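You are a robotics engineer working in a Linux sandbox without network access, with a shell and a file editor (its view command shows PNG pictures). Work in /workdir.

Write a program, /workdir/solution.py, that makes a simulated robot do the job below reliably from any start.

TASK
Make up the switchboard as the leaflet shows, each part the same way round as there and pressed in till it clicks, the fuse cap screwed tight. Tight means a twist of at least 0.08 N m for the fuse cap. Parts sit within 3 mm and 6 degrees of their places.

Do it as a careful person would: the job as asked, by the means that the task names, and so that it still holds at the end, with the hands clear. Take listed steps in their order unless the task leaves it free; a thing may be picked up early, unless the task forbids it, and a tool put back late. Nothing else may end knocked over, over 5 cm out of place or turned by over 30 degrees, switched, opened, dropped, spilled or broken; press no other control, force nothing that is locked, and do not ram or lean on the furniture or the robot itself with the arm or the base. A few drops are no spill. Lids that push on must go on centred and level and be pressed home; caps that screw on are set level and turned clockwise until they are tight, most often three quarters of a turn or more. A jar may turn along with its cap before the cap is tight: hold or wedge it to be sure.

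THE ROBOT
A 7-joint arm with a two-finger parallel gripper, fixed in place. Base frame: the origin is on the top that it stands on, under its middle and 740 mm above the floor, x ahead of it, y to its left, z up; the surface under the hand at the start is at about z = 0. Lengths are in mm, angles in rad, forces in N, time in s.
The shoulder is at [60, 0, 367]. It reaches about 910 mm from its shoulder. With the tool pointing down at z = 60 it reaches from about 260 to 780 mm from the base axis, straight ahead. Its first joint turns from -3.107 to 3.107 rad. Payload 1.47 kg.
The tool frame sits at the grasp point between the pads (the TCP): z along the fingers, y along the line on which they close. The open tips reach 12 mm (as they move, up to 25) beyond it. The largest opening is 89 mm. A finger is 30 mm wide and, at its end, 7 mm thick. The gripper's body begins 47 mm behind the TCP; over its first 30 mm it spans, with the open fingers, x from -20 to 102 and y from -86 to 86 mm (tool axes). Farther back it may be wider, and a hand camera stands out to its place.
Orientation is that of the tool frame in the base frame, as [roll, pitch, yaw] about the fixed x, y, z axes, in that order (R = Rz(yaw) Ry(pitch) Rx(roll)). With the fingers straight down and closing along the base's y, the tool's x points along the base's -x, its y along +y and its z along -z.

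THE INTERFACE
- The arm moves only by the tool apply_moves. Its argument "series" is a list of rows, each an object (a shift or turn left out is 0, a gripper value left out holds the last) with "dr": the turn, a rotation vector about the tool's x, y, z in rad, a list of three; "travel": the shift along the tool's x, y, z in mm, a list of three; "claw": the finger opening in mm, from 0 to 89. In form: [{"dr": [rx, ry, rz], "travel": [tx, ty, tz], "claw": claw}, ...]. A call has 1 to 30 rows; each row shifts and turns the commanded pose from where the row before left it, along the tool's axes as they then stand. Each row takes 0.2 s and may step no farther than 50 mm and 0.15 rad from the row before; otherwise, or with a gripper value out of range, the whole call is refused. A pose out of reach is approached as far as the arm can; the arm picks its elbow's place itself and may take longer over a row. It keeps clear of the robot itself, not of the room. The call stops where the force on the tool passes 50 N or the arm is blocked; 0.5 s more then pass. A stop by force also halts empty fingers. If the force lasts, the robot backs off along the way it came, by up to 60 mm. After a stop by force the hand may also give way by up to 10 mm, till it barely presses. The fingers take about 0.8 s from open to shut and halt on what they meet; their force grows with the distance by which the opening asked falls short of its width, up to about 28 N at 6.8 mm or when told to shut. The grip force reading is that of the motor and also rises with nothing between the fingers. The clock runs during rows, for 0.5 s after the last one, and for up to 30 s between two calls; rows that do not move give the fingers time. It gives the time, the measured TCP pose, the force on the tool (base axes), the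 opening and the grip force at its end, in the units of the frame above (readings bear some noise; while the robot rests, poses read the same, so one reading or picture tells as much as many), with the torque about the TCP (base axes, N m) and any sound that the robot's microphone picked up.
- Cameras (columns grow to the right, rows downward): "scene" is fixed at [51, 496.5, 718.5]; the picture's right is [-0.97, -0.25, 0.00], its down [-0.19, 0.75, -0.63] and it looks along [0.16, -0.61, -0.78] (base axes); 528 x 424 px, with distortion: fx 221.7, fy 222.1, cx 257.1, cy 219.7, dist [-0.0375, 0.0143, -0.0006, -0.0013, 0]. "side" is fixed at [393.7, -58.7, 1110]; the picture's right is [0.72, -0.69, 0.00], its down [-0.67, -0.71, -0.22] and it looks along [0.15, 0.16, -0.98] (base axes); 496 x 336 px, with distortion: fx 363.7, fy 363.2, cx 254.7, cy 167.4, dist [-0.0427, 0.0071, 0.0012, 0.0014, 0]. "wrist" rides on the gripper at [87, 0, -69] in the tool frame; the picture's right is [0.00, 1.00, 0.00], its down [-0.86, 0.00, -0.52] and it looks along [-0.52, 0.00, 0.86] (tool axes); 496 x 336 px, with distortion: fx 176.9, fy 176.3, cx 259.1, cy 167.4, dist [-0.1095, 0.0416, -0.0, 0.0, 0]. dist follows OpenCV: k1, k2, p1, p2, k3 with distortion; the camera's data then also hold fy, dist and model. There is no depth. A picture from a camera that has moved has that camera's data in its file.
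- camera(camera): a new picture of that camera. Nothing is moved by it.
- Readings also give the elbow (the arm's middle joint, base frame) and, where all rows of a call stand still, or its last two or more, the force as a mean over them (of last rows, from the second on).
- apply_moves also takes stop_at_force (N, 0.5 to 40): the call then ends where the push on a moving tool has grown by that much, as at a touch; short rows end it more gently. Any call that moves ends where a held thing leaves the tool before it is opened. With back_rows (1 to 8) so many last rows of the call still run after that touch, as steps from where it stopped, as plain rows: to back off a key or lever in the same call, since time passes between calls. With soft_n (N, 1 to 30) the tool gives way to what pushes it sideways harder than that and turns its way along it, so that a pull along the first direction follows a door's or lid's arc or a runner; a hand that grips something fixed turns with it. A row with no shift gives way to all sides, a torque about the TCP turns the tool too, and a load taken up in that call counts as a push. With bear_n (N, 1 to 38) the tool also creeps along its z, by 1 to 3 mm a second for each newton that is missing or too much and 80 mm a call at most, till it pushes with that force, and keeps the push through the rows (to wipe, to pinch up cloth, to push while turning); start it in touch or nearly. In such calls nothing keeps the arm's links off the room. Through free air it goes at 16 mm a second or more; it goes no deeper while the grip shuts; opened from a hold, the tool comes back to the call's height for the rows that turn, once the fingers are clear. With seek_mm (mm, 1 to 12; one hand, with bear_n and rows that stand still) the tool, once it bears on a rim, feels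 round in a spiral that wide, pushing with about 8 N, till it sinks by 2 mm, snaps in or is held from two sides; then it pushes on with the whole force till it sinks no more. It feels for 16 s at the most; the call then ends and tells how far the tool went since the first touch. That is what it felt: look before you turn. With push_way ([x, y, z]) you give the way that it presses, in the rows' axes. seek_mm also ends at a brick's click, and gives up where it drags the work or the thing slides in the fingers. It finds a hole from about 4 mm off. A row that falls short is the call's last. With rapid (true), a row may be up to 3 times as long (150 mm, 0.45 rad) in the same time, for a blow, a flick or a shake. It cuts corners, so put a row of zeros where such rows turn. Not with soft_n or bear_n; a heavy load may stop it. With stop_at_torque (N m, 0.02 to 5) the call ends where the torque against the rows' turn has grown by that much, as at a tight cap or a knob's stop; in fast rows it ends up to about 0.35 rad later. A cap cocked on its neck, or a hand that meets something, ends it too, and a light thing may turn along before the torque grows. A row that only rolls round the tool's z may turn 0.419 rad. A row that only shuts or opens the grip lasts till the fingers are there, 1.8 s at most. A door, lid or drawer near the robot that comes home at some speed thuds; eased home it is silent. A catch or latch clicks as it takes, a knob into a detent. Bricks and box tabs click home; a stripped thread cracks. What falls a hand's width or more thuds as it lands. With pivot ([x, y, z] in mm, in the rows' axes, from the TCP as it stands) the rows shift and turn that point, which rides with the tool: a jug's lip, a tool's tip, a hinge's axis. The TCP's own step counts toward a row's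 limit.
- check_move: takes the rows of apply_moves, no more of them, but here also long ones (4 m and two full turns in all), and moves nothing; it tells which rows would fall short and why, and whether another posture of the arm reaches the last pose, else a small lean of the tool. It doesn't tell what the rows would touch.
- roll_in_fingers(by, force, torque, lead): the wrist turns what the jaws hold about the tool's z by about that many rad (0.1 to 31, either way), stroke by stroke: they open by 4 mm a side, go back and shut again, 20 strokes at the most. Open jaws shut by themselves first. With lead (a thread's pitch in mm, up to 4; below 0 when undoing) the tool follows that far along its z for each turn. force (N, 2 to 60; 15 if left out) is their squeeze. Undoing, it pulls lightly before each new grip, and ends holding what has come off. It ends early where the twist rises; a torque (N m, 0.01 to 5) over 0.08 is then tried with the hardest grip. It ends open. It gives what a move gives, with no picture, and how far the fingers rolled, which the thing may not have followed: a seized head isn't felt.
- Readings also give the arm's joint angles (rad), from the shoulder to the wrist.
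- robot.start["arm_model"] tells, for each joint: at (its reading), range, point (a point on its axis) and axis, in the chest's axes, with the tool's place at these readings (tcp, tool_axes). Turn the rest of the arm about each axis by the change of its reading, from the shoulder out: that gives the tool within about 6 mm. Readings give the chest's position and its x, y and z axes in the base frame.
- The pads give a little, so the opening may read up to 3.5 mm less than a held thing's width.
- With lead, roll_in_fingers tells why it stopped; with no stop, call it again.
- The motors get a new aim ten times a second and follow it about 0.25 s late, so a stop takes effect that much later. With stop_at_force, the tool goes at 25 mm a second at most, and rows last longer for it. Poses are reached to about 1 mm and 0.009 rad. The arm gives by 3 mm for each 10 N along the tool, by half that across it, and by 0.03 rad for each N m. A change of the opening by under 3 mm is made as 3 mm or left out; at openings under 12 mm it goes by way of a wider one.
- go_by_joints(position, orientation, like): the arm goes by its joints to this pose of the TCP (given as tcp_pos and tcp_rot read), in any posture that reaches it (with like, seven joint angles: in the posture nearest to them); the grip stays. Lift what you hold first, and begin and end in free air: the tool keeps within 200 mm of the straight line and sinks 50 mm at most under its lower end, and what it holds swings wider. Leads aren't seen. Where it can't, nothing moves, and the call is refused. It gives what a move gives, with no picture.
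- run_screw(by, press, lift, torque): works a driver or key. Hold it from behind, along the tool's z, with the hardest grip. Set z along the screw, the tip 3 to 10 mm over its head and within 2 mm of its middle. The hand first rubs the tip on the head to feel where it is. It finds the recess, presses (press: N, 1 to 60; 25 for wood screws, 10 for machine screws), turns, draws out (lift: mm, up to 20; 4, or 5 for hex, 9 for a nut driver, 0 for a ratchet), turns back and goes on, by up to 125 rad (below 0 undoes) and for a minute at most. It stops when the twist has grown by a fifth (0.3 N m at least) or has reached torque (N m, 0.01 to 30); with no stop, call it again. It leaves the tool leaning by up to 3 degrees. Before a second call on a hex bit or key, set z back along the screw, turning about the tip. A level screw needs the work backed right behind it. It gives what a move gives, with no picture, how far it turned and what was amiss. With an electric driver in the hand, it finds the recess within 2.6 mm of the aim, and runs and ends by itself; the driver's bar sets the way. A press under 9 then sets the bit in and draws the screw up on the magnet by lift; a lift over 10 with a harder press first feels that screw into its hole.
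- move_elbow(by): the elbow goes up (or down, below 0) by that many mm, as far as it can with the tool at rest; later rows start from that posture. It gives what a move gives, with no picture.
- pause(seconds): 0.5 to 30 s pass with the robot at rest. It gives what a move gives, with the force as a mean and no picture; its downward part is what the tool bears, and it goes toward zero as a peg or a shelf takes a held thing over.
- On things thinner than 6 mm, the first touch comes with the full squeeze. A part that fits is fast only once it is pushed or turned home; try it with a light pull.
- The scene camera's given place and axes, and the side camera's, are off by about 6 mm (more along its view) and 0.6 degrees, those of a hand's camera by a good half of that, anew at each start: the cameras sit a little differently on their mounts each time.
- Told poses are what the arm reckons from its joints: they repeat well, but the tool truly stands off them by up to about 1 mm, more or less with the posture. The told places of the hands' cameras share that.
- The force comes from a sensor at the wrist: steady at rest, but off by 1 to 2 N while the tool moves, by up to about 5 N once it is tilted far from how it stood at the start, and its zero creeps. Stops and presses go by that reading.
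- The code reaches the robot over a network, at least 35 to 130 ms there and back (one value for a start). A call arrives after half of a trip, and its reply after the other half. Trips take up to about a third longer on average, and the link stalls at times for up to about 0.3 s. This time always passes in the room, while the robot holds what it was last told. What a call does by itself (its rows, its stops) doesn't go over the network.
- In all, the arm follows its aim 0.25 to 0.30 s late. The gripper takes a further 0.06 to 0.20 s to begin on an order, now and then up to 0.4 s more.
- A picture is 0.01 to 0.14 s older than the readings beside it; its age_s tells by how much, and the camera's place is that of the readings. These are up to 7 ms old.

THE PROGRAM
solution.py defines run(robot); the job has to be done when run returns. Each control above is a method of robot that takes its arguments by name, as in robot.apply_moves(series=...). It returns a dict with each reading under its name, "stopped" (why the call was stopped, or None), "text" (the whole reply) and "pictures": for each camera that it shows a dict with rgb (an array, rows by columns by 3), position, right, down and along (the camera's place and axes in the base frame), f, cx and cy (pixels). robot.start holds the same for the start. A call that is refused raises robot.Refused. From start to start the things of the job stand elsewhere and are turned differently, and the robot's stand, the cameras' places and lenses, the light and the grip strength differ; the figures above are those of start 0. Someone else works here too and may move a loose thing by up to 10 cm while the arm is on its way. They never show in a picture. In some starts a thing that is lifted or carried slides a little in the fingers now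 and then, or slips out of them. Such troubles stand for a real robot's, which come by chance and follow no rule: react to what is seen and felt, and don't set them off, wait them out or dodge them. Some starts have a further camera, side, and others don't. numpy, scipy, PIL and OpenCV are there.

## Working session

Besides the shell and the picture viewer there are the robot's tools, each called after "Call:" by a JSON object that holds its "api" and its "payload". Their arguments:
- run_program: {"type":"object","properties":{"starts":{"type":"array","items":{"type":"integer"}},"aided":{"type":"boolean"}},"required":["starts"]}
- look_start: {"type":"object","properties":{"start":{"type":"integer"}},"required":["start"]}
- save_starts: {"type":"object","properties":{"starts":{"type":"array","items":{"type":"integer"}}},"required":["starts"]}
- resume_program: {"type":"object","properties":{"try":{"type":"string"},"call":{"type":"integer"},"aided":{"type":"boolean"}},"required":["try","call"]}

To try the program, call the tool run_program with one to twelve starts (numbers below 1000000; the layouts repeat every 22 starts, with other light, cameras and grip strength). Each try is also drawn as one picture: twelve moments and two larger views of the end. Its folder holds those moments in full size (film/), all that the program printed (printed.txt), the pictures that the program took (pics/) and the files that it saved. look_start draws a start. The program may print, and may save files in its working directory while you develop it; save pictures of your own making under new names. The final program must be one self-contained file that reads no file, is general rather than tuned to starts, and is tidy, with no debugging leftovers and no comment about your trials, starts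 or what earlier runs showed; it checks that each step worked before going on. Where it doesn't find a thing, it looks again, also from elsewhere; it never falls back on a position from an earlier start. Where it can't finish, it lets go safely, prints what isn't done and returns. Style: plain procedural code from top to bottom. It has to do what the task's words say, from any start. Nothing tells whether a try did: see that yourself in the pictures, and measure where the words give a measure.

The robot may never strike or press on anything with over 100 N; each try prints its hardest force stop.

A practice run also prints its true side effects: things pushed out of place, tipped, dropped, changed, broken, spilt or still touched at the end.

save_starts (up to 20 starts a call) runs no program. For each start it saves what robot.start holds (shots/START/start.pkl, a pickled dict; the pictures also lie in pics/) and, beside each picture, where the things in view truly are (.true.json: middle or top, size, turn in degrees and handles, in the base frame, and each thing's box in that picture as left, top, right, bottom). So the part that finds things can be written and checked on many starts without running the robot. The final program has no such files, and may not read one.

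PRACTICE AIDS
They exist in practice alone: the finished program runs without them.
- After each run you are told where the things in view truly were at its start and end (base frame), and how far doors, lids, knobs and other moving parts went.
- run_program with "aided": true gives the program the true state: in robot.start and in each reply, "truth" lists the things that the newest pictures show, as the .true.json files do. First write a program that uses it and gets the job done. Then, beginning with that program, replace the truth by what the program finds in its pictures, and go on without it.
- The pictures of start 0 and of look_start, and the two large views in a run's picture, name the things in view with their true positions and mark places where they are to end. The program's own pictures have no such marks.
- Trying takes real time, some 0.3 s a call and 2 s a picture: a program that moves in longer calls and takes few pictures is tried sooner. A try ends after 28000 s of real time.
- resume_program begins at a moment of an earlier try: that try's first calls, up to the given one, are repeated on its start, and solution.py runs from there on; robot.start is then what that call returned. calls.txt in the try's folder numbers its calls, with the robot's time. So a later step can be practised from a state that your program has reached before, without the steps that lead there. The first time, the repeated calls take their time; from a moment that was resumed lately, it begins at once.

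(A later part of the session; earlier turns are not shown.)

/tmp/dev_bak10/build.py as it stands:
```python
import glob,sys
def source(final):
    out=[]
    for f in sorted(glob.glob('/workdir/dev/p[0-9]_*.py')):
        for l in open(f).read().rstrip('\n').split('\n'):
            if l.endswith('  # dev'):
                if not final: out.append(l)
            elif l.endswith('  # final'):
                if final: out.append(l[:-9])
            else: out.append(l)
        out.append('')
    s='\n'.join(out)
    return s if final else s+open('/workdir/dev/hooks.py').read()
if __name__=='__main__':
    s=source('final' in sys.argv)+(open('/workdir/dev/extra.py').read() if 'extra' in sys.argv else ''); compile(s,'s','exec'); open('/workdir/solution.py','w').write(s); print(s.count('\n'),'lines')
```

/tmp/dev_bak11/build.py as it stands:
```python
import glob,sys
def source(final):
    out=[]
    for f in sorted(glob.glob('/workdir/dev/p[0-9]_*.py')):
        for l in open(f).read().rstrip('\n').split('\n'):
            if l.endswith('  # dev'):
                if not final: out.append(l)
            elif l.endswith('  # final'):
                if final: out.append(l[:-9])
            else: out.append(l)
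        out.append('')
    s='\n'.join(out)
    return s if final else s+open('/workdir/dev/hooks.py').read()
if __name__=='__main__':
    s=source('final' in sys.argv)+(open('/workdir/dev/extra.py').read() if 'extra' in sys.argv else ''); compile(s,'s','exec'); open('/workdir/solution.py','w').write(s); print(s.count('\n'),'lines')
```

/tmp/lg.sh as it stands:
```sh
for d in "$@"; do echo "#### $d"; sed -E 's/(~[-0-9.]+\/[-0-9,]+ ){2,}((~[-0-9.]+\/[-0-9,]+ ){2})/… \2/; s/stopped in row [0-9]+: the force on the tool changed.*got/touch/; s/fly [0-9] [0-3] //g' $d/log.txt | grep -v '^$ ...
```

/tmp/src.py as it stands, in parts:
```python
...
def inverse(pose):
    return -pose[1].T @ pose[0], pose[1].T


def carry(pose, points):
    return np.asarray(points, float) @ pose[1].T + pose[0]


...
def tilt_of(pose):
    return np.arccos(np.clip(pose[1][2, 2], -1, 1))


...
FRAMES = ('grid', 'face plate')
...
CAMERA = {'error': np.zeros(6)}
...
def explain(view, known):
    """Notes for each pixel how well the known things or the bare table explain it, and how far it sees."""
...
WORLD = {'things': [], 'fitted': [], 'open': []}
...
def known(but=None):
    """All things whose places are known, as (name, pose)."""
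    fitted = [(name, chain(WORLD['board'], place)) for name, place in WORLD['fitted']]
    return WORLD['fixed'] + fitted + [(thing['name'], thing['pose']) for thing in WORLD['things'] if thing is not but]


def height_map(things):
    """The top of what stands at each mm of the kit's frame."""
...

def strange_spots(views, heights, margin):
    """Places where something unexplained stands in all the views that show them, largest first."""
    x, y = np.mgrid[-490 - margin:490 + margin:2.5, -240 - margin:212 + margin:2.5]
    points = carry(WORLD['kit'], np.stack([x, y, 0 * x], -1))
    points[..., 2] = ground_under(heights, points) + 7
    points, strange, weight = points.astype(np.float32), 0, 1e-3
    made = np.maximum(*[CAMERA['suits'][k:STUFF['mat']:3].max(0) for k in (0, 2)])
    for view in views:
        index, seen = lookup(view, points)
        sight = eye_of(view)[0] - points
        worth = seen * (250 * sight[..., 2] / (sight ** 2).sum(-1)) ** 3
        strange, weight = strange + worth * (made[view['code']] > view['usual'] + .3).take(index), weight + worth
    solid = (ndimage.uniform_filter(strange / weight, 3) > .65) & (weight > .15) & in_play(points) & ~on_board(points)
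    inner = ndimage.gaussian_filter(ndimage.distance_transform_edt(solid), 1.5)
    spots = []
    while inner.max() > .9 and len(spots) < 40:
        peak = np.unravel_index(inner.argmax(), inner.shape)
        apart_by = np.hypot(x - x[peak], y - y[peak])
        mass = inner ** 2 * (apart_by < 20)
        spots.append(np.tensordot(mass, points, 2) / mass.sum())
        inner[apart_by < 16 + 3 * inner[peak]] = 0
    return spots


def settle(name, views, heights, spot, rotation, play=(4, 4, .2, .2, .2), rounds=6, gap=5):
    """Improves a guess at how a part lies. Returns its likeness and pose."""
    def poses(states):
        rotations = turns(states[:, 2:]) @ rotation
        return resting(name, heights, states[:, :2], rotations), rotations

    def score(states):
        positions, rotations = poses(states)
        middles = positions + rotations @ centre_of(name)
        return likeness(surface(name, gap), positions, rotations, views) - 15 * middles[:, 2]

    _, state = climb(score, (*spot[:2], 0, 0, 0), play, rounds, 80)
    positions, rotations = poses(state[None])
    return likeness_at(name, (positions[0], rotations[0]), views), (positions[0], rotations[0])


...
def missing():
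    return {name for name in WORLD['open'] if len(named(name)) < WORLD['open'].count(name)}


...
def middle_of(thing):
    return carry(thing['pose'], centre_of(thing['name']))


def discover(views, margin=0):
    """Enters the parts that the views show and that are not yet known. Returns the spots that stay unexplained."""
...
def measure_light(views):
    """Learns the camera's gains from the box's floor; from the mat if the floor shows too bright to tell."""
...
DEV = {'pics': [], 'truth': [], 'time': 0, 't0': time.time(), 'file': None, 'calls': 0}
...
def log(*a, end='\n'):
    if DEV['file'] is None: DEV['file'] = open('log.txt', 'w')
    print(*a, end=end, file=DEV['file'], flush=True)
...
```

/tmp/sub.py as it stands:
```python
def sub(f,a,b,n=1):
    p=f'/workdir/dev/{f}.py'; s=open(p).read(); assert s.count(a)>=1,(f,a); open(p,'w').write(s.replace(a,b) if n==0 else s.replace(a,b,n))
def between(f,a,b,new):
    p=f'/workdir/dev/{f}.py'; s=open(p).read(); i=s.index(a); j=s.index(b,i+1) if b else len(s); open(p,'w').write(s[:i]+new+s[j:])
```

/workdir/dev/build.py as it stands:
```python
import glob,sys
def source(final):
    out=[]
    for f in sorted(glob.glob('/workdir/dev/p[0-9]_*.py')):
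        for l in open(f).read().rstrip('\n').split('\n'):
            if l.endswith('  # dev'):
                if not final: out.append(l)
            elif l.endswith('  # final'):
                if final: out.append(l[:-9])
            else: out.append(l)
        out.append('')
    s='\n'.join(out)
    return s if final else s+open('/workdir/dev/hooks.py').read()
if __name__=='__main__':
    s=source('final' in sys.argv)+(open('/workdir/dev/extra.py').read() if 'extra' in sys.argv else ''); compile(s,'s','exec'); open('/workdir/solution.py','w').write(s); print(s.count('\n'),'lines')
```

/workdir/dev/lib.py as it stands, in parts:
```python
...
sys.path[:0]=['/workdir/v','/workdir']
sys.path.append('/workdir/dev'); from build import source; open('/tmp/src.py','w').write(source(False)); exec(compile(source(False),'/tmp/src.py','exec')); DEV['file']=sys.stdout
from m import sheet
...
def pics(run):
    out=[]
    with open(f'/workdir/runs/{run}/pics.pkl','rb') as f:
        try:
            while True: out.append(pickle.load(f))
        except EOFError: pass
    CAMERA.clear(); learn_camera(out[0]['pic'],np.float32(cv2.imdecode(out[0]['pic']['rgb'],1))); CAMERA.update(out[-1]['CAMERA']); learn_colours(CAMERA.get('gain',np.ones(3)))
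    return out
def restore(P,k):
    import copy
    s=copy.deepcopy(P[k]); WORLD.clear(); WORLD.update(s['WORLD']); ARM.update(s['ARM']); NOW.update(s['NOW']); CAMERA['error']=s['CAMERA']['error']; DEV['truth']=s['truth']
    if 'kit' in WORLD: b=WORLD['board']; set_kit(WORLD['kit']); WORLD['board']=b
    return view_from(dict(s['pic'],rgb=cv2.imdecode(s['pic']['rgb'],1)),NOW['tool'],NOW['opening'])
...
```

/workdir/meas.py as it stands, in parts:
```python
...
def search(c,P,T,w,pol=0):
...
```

```bash
cd /workdir; cat /tmp/odd.sh; C=170 bash /tmp/odd.sh runs/041_start{156,158,159,160,161,162,165,167,168,170,171} | head -120; grep -c hunt runs/0{36,39,41}_*/log.txt | grep -v ':0'
```

```text
for d in "$@"; do echo "## $d $(grep -c '^take' $d/log.txt) takes $(tail -1 $d/log.txt) $(grep '^camera' $d/log.txt | sed 's/.*\] \[/[/')"; W=300 bash /tmp/lg.sh $d | awk '/^== /{s=$2} {print s": "$0}' | grep -E 'LOST|SLID|hunt|gone|closer|NO PLAN|refused|stop:|heard|grasp False|moved ([4-9]|[1-9][0-9]+)\.|out of reach|\{\}|drag|probe.*probe|thumb lift ([2-9]|1[0-9.])|play [27]|kit match -?[0-4]?[0-9]\.' | grep -v 'torque asked' | cut -c1-${C:-200}; awk '/^grasp True/{d=$(NF-2)-$NF; if(d>3||d<-3)print "   width",$0}' $d/log.txt; done
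## runs/041_start156 27 takes END t=1270 real 2037 [1.06 1.01 0.97] 19
6: #34 grip -0.25 0.58 SLID [-0.8  0.4 10.6] [ 0.  2. -0.] board 0.80 [-0.3  0.4] -0.26 floor -1.5 probe 19.4 True … ~20.7/-7,3,24 ~20.6/-7,2,25 no click
9: thumb lift 1.0
13: #52 inspect power switch {}
18: #84 grip -0.30 0.42  [-0.  -0.3  5.8] [ 0. -1. -0.] board 0.66 [1.2 0.5] -0.13 floor -1.0 probe 9.3 True [stop: the grip shut on nothing] rolled 2.793 [481.7 -59.3 11
18: [stop: the jaws are shut, and hold nothing] rolled 2.793 [481.7 -59.3 116.5]
18: [stop: the jaws are shut, and hold nothing] rolled 2.793 [481.7 -59.3 116.5]
18: [stop: the jaws are shut, and hold nothing] rolled 2.793 [481.7 -59.2 116.5]
18: [stop: the jaws are shut, and hold nothing] rolled 2.793 [481.7 -59.2 116.5]
18: #85 inspect fuse cap {}
18:     moved 12.9 90.0° t89
18:     moved 5.8 3.8° t0
## runs/041_start158 25 takes END t=1095 real 1822 [1.02 1.   1.02] 19
6: #26 inspect light switch {}
## runs/041_start159 27 takes END t=1380 real 2377 [0.95 0.94 0.91] 19
2: grasp False [ 0.9 -0.1  5.5] 59.9 of 50.0
2: #23 grip 0.22 0.86 SLID [-0.2  0.   3.3] [ 0.  4. -0.] floor -1.5 probe 6.4 True thumb 1.2 … ~3.8/-6,2,20 ~2.8/-7,2,22 click
5: #28 inspect light switch {}
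7: thumb lift 1.1
8: #49 grip -0.10 0.62 SLID [-1.2  1.6  5.8] [-0.  1.  0.] board 0.76 [0.9 0.2] -0.01 floor 0.5 probe 19.8 True seek 11.8 [-2.8 -0.3] … ~3.0/-4,1,14 ~-0.4/-2,1,10 no clic
9: thumb lift 1.1
13: #64 grip -0.09 0.61 SLID [-0.7  0.6  5.9] [0. 1. 0.] board 0.98 [ 0.7 -0.7] 0.03 floor 10.0 probe 19.8 True seek 12.0 [-1.  -0.3] ~1.9/-2,1,5 ~-0.6/-1,1,3 no click
14: #71 grip 0.46 0.59  [-0.1  1.   2.3] [0. 2. 0.] board 0.94 [ 0.9 -0.7] 0.05 floor 15.5 probe 21.3 True seek 21.2 [-2.5 -0.6] floor 15.5 probe 21.4 True seek 14.7 [-0.
15: #75 grip 0.87 0.89  [-0.8  0.2  0.1] [ 0.  0. -0.] floor 7.0 probe 9.5 True seek 8.4 [-6.   1.3] thumb 5.8 drag [ 5.5 -2.7  6.1] None … ~8.5/-7,2,25 ~8.4/-10,3,30 no 
15: thumb lift 5.4
15: thumb 5.8 drag [ 5.1 -0.7  6. ] None … ~8.2/-9,3,36 ~8.1/-10,2,40 no click
15: thumb lift 5.1
15: thumb 6.0 drag [2.7 5.7 0.8] None ~3.7/-3,0,9 ~3.6/-4,1,11 ~2.7/-5,0,13 click
18:     moved 5.3 6.0° t0
## runs/041_start160 24 takes END t=1072 real 1776 [0.88 0.85 0.87] 19
## runs/041_start161 26 takes END t=1208 real 1898 [1.14 1.12 1.1 ] 19
5: thumb lift 1.1
9: thumb lift 1.2
11: thumb lift 1.0
18: [stop: the held thing left the tool; the commanded pose is now the measured one] [heard: thud] LOST fuse cap 0.0 [ 90. -45. 252.]
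## runs/041_start162 26 takes END t=1191 real 1977 [1.01 1.01 1.06] 19
2: #29 grip 0.22 0.70 SLID [-1.   0.   2.7] [-0. -3. -0.] floor -1.5 probe 1.7 True thumb 0.9 … ~3.2/-6,-3,20 ~2.5/-6,-4,22 click
10: #52 grip -0.58 0.58 SLID [-1.2 -0.   5.9] [ 0. -3. -0.] set down [0.8 0.  7.1] touch
17: #86 grip 0.26 0.58 SLID [0.4 0.3 2. ] [-1.  4. -0.] board 0.78 [1.  0.5] -0.03 floor -1.5 probe 5.5 True seek 0.2 [ 0.1 -1.7] thumb 1.0 … ~3.5/-5,-3,17 ~2.5/-6,-2,18 
## runs/041_start165 27 takes END t=1216 real 1920 [1.11 1.08 1.06] 19
13: #56 grip 0.01 0.59 SLID [-1.4  1.2  4.9] [ 0. -0.  0.] board 0.95 [-0.5  0.5] -0.01 floor 10.0 probe 16.5 False ~4.2/-0,1,3 ~0.9/-1,2,4 ~-0.4/-0,1,3 no click
14:     moved 9.5 19.6° t84
18: #88 grip 0.35 0.88 SLID [-2.5  0.6  0.4] [0. 4. 0.] set down [ 0.6 -0.4 -1.2] touch
   width grasp True [ 0.6 -0.1 -0.6] 49.7 of 45.0
## runs/041_start167 25 takes END t=1147 real 1898 [1.01 0.94 0.92] 19
3: thumb lift 1.1
9: thumb lift 1.3
11: thumb lift 1.1
13: #51 grip -0.06 0.64 SLID [-0.2  0.4  4.6] [-0.  1. -0.] board 0.86 [ 0.2 -0.2] -0.06 floor 10.5 probe 20.2 True seek 13.1 [-0.9  0.1] ~0.8/-1,0,3 ~-0.1/-2,0,3 no clic
## runs/041_start168 23 takes END t=1131 real 1825 [1.07 1.04 1.02] 19
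17: #70 inspect knob {}
## runs/041_start170 24 takes END t=1072 real 1787 [0.99 0.98 1.02] 19
3: thumb lift 1.0
6: thumb lift 1.0
9: thumb lift 1.5
10: thumb lift 1.0
11: #52 grip 0.27 0.57 SLID [-0.6 -0.4  3.9] [-0.  2. -0.] board 0.89 [0.5 0.2] 0.18 floor -1.5 probe 20.8 True seek 2.0 [-0.8 -0.4] … ~2.3/-4,2,12 ~1.6/-7,2,15 click
14: thumb lift 1.3
## runs/041_start171 25 takes END t=1148 real 1932 [1.02 0.98 0.93] 19
2: #19 grip 0.36 0.76 SLID [-0.8  0.1  2.6] [-0. -4.  0.] floor -1.5 probe 1.7 True thumb 1.1 … ~3.5/-7,2,21 ~2.6/-7,2,23 click
8: #33 #34 inspect bell push {}
13: #59 grip -0.03 0.60 SLID [0.2 1.2 4.9] [0. 2. 0.] board 0.91 [-0.4  0.6] -0.06 floor 9.5 probe 19.3 True … ~1.2/-0,0,3 ~-0.6/-2,1,4 no click
   width grasp True [ 0.5 -0.4  0.3] 0.0 of 23.0
runs/039_start136/log.txt:2
runs/041_start169/log.txt:1
```

```bash
cd /workdir; W=330 bash /tmp/lg.sh runs/041_start156 | sed -n '/== 18/,$p'; W=330 bash /tmp/lg.sh runs/041_start159 | sed -n '/== 14/,/== 16/p';  W=260 bash /tmp/lg.sh runs/041_start171 | grep -B4 -A6 "0.0 of 23"
```

```text
== 18 fuse cap t=1039.0 real 1708
#78 #79 inspect fuse cap {'fuse cap': 1.66}
    moved 0.8 2.5° t0
take fuse cap stage 0 cost 1.5 lean 18 open 46
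#80 inspect fuse cap {'fuse cap': 1.6}
    moved 0.2 1.5° t0
grasp True [ 0.4  0.2 -0.1] 18.9 of 18.8
#81 grip 0.81 0.85  [-1.3  0.6  1.5] [ 0. -1.  0.] set down [ 0.6 -0.3 -0. ] touch
#82 inspect fuse cap {'fuse cap': 1.63}
    moved 0.3 4.6° t0
take fuse cap fit cost -0.2 lean 0 open 46
#83 inspect fuse cap {'fuse cap': 1.83}
    moved 0.4 3.0° t0
grasp True [0.2 0.7 0. ] 18.9 of 18.8
#84 grip -0.30 0.42  [-0.  -0.3  5.8] [ 0. -1. -0.] board 0.66 [1.2 0.5] -0.13 floor -1.0 probe 9.3 True [stop: the grip shut on nothing] rolled 2.793 [481.7 -59.3 116.5]
[stop: the jaws are shut, and hold nothing] rolled 2.793 [481.7 -59.3 116.5]
[stop: the jaws are shut, and hold nothing] rolled 2.793 [481.7 -59.3 116.5]
[stop: the jaws are shut, and hold nothing] rolled 2.793 [481.7 -59.2 116.5]
[stop: the jaws are shut, and hold nothing] rolled 2.793 [481.7 -59.2 116.5]
take fuse cap fit cost -0.2 lean 0 open 35
#85 inspect fuse cap {}
missed fuse cap
#86 #87 #88 take fuse cap fit cost -0.1 lean 0 open 46
#89 inspect fuse cap {'fuse cap': 1.63}
    moved 12.9 90.0° t89
#90 #91 inspect fuse cap {'fuse cap': 1.7}
    moved 0.4 1.7° t89
take fuse cap stage 28 cost 2.5 lean 0 open 35
#92 inspect fuse cap {'fuse cap': 1.7}
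    moved 0.1 0.6° t90
grasp True [-0.3  0.7  0.1] 18.9 of 18.8
#93 grip 0.79 0.88  [-2.7  0.6  1.6] [0. 3. 0.] set down [ 0.8  0.6 -1.4] touch
#94 inspect fuse cap {'fuse cap': 1.67}
    moved 5.8 3.8° t0
take fuse cap fit cost -0.2 lean 0 open 46
#95 inspect fuse cap {'fuse cap': 1.83}
    moved 0.7 0.2° t0
grasp True [ 0.2 -0.5  0.6] 18.9 of 18.8
#96 grip 0.66 0.71  [-1.9  1.   2.6] [0. 2. 0.] board 0.69 [1.3 0.2] -0.07 floor -1.5 probe 2.9 True rolled 12.008 [479.5 -59.  105.9]
[stop: the twist at the wrist rose to the torque asked for] rolled 12.375 [479.2 -58.9 106.6]
END t=1270 real 2037
== 14 power switch t=846.2 real 1424
#65 #66 inspect power switch {'power switch': 1.64}
    moved 0.5 0.2° t0
take power switch stage 0 cost 0.6 lean 36 open 33
#67 inspect power switch {'power switch': 1.53}
    moved 0.2 0.1° t0
grasp True [ 0.2 -0.3  0.4] 22.9 of 23.0
#68 grip 0.24 0.19  [-3.4  0.3  0. ] [-0. -4.  1.] set down [ 0.3  0.2 -0. ] touch
#69 inspect power switch {'power switch': 1.56}
    moved 0.8 0.1° t0
take power switch fit cost 2.3 lean 0 open 62
#70 inspect power switch {'power switch': 1.67}
    moved 0.8 0.2° t0
grasp True [ 0.   0.3 -0.5] 44.8 of 45.0
#71 grip 0.46 0.59  [-0.1  1.   2.3] [0. 2. 0.] board 0.94 [ 0.9 -0.7] 0.05 floor 15.5 probe 21.3 True seek 21.2 [-2.5 -0.6] floor 15.5 probe 21.4 True seek 14.7 [-0.8  1.1] no click
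thumb 14.1 … ~4.8/-3,-1,10 ~2.8/-3,-0,10 click
thumb lift -0.2
== 15 face plate t=948.7 real 1587
#72 #73 board 0.98 [1.  0.2] 0.11     
take face plate fit cost 2.3 lean 0 open 38
#74 face plate scatter 0 share 0.93
grasp True [-0.1  0.8  0.2] 21.6 of 21.5
#75 grip 0.87 0.89  [-0.8  0.2  0.1] [ 0.  0. -0.] floor 7.0 probe 9.5 True seek 8.4 [-6.   1.3] thumb 5.8 drag [ 5.5 -2.7  6.1] None … ~8.5/-7,2,25 ~8.4/-10,3,30 no click
thumb lift 5.4
thumb 5.8 drag [ 5.1 -0.7  6. ] None … ~8.2/-9,3,36 ~8.1/-10,2,40 no click
thumb lift 5.1
missed face plate
#76 #77 #78 face plate scatter 0 share 0.68
thumb 6.0 drag [2.7 5.7 0.8] None ~3.7/-3,0,9 ~3.6/-4,1,11 ~2.7/-5,0,13 click
thumb lift -0.3
== 16 fuse t=1104.6 real 1947
    moved 0.6 0.1° t0
take bell push stage 0 cost 0.4 lean 27 open 40
#32 inspect bell push {'bell push': 1.34}
    moved 0.1 0.0° t0
grasp True [ 0.5 -0.4  0.3] 0.0 of 23.0
#33 #34 inspect bell push {}
missed bell push
#35 #36 #37 #38 #39 inspect bell push {'bell push': 1.63}
    moved 0.7 0.1° t0
take bell push stage 0 cost 0.3 lean 18 open 33
#40 inspect bell push {'bell push': 1.59}
```

```bash
cd /workdir/dev; sed -n '/^def screw_cap/,/^def lead_in/p' p9_job.py; grep -A3 "^hunt" ../runs/039_start136/log.txt | cut -c1-200; cat > c25.py <<'E'
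from lib import *
import re
src=open('/tmp/src.py').read(); i=src.index('def strange_spots'); exec(src[i:src.index('def settle')].replace('len(spots) < 40','len(spots) < 400'))
for run,ks in (('041_start169',range(24,33)),('041_start169',range(41,50)),('041_start169',range(57,64)),('041_start169',range(1,12)),('041_start170',range(1,12)),('041_start161',range(1,12)),('041_start160',range(1,12))):
    P=pics(run); v3=[restore(P,j) for j in range(1,4)]; restore(P,max(ks[-1],23)); things=WORLD['things']; WORLD['things']=[]; fitted=WORLD['fitted']; measure_light(v3)
    views=[restore(P,j) for j in ks]; restore(P,max(ks[-1],23))
    if ks[0]==1: WORLD['things']=[t for t in WORLD['things'] if t['name'] in (*FRAMES,'fuse')]
    for v in views: explain(v,known())
    for margin in (0,120):
        S=np.array([carry(inverse(WORLD['kit']),s) for s in strange_spots(views,height_map(known()),margin)])
        print(run,ks,margin,len(S),'bar rank',[k for k,s in enumerate(S) if np.hypot(s[0]-23,s[1]-186)<25] if '169' in run else '',flush=True)
E
python3 c25.py
```

```text
def screw_cap():
    """Turns the cap on its holder till it is tight, undoing it if it binds early. Tells whether it got tight."""
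    act([{}] * 4, bear_n=4)
    rolled = 0
    for _ in range(5):
        reply = note(NOW['robot'].roll_in_fingers(by=12, force=20, torque=.14, lead=1))
        rolled += reply['fingers rolled']
        log('rolled', rolled, NOW['tool'][0])  # dev
        if 'torque asked for' in (reply['stopped'] or ''):
            if rolled > 4:
                return True
            note(NOW['robot'].roll_in_fingers(by=-rolled - 2, force=20, lead=-1))
            rolled = 0
    return False


def lead_in(name, seat):
hunt fuse cap
fly 0 2 #91 fly 0 3 #92 fly 0 3 #93 fly 0 3 #94 fly 0 3 #95 fly 0 3 #96 fly 0 3 #97 fly 0 3 #98 fly 0 3 #99 fly 0 3 #100 fly 0 3 #101 inspect fuse cap {}
missed fuse cap
fly 0 3 #102 fly 0 3 #103 fly 0 3 #104 closer [ 363. -158.    7.]
041_start169 range(24, 33) 0 37 bar rank [14, 16]
041_start169 range(24, 33) 120 65 bar rank [29, 32]
041_start169 range(41, 50) 0 26 bar rank [10, 14]
041_start169 range(41, 50) 120 33 bar rank [10, 16]
041_start169 range(57, 64) 0 34 bar rank []
041_start169 range(57, 64) 120 74 bar rank []
041_start169 range(1, 12) 0 44 bar rank [28, 31]
041_start169 range(1, 12) 120 86 bar rank [50, 57]
041_start170 range(1, 12) 0 20 bar rank 
041_start170 range(1, 12) 120 20 bar rank 
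041_start161 range(1, 12) 0 44 bar rank 
041_start161 range(1, 12) 120 44 bar rank 
041_start160 range(1, 12) 0 26 bar rank 
041_start160 range(1, 12) 120 26 bar rank 
```

```bash
cd /workdir/dev; python3 - <<'E'
exec(open('/tmp/sub.py').read())
sub('p4_find','len(spots) < 40','len(spots) < 80')
sub('p9_job',"""        if 'torque asked for' in (reply['stopped'] or ''):
""","""        if 'nothing' in (reply['stopped'] or ''):
            break
        if 'torque asked for' in (reply['stopped'] or ''):
""")
E
cat > c26.py <<'E'
from lib import *
import re,io
for run in ['041_start169','041_start161','041_start165','039_start143','036_start144','041_start156','041_start160','039_start147'][int(sys.argv[1])::2]:
    P=pics(run)
    txt=open('/workdir/runs/'+run+'/log.txt').read(); k=int(re.search(r'#(\d+) grid scatter',txt).group(1))
    views=[restore(P,j) for j in range(1,k+1)]
    j=min(j for j in range(k+1,len(P)) if len(P[j]['WORLD'].get('things',[]))>3); restore(P,j); old=WORLD['things']; WORLD['things']=[]; g=CAMERA['gain']; measure_light(views[:3])
    WORLD['things']=[t for t in old if t['name'] in (*FRAMES,'fuse')]
    DEV['file']=io.StringIO(); t=time.time(); left=discover(views)
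    new=WORLD['things']; diff=[]
    for a in old:
        b=[b for b in new if np.linalg.norm(middle_of(a)-middle_of(b))<10]
        if not b or b[0]['name']!=a['name'] or abs(tilt_of(a['pose'])-tilt_of(b[0]['pose']))>.2: diff.append((a['name'],round(np.degrees(tilt_of(a['pose']))),b and (b[0]['name'],round(np.degrees(tilt_of(b[0]['pose']))))))
    print(run[-12:],(CAMERA['gain']/g).round(2),len(old),len(new),'left',len(left),'%.0fs'%(time.time()-t),diff,missing(),flush=True)
E
(OMP_NUM_THREADS=1 python3 c26.py 0 & OMP_NUM_THREADS=1 python3 c26.py 1; wait); cd ..; python3 dev/build.py
```

```text
041_start161 [1. 1. 1.] 19 19 left 4 17s [] set()
041_start169 [1.32 1.27 1.21] 15 19 left 25 31s [] set()
039_start143 [1. 1. 1.] 19 19 left 16 27s [] set()
041_start165 [1. 1. 1.] 19 19 left 10 21s [('fuse cap', 72, ('fuse cap', 90))] set()
041_start156 [1. 1. 1.] 19 19 left 5 19s [] set()
036_start144 [1. 1. 1.] 18 19 left 10 21s [] set()
039_start147 [1. 1. 1.] 19 19 left 10 22s [] set()
041_start160 [1. 1. 1.] 19 19 left 8 18s [] set()
2005 lines
```

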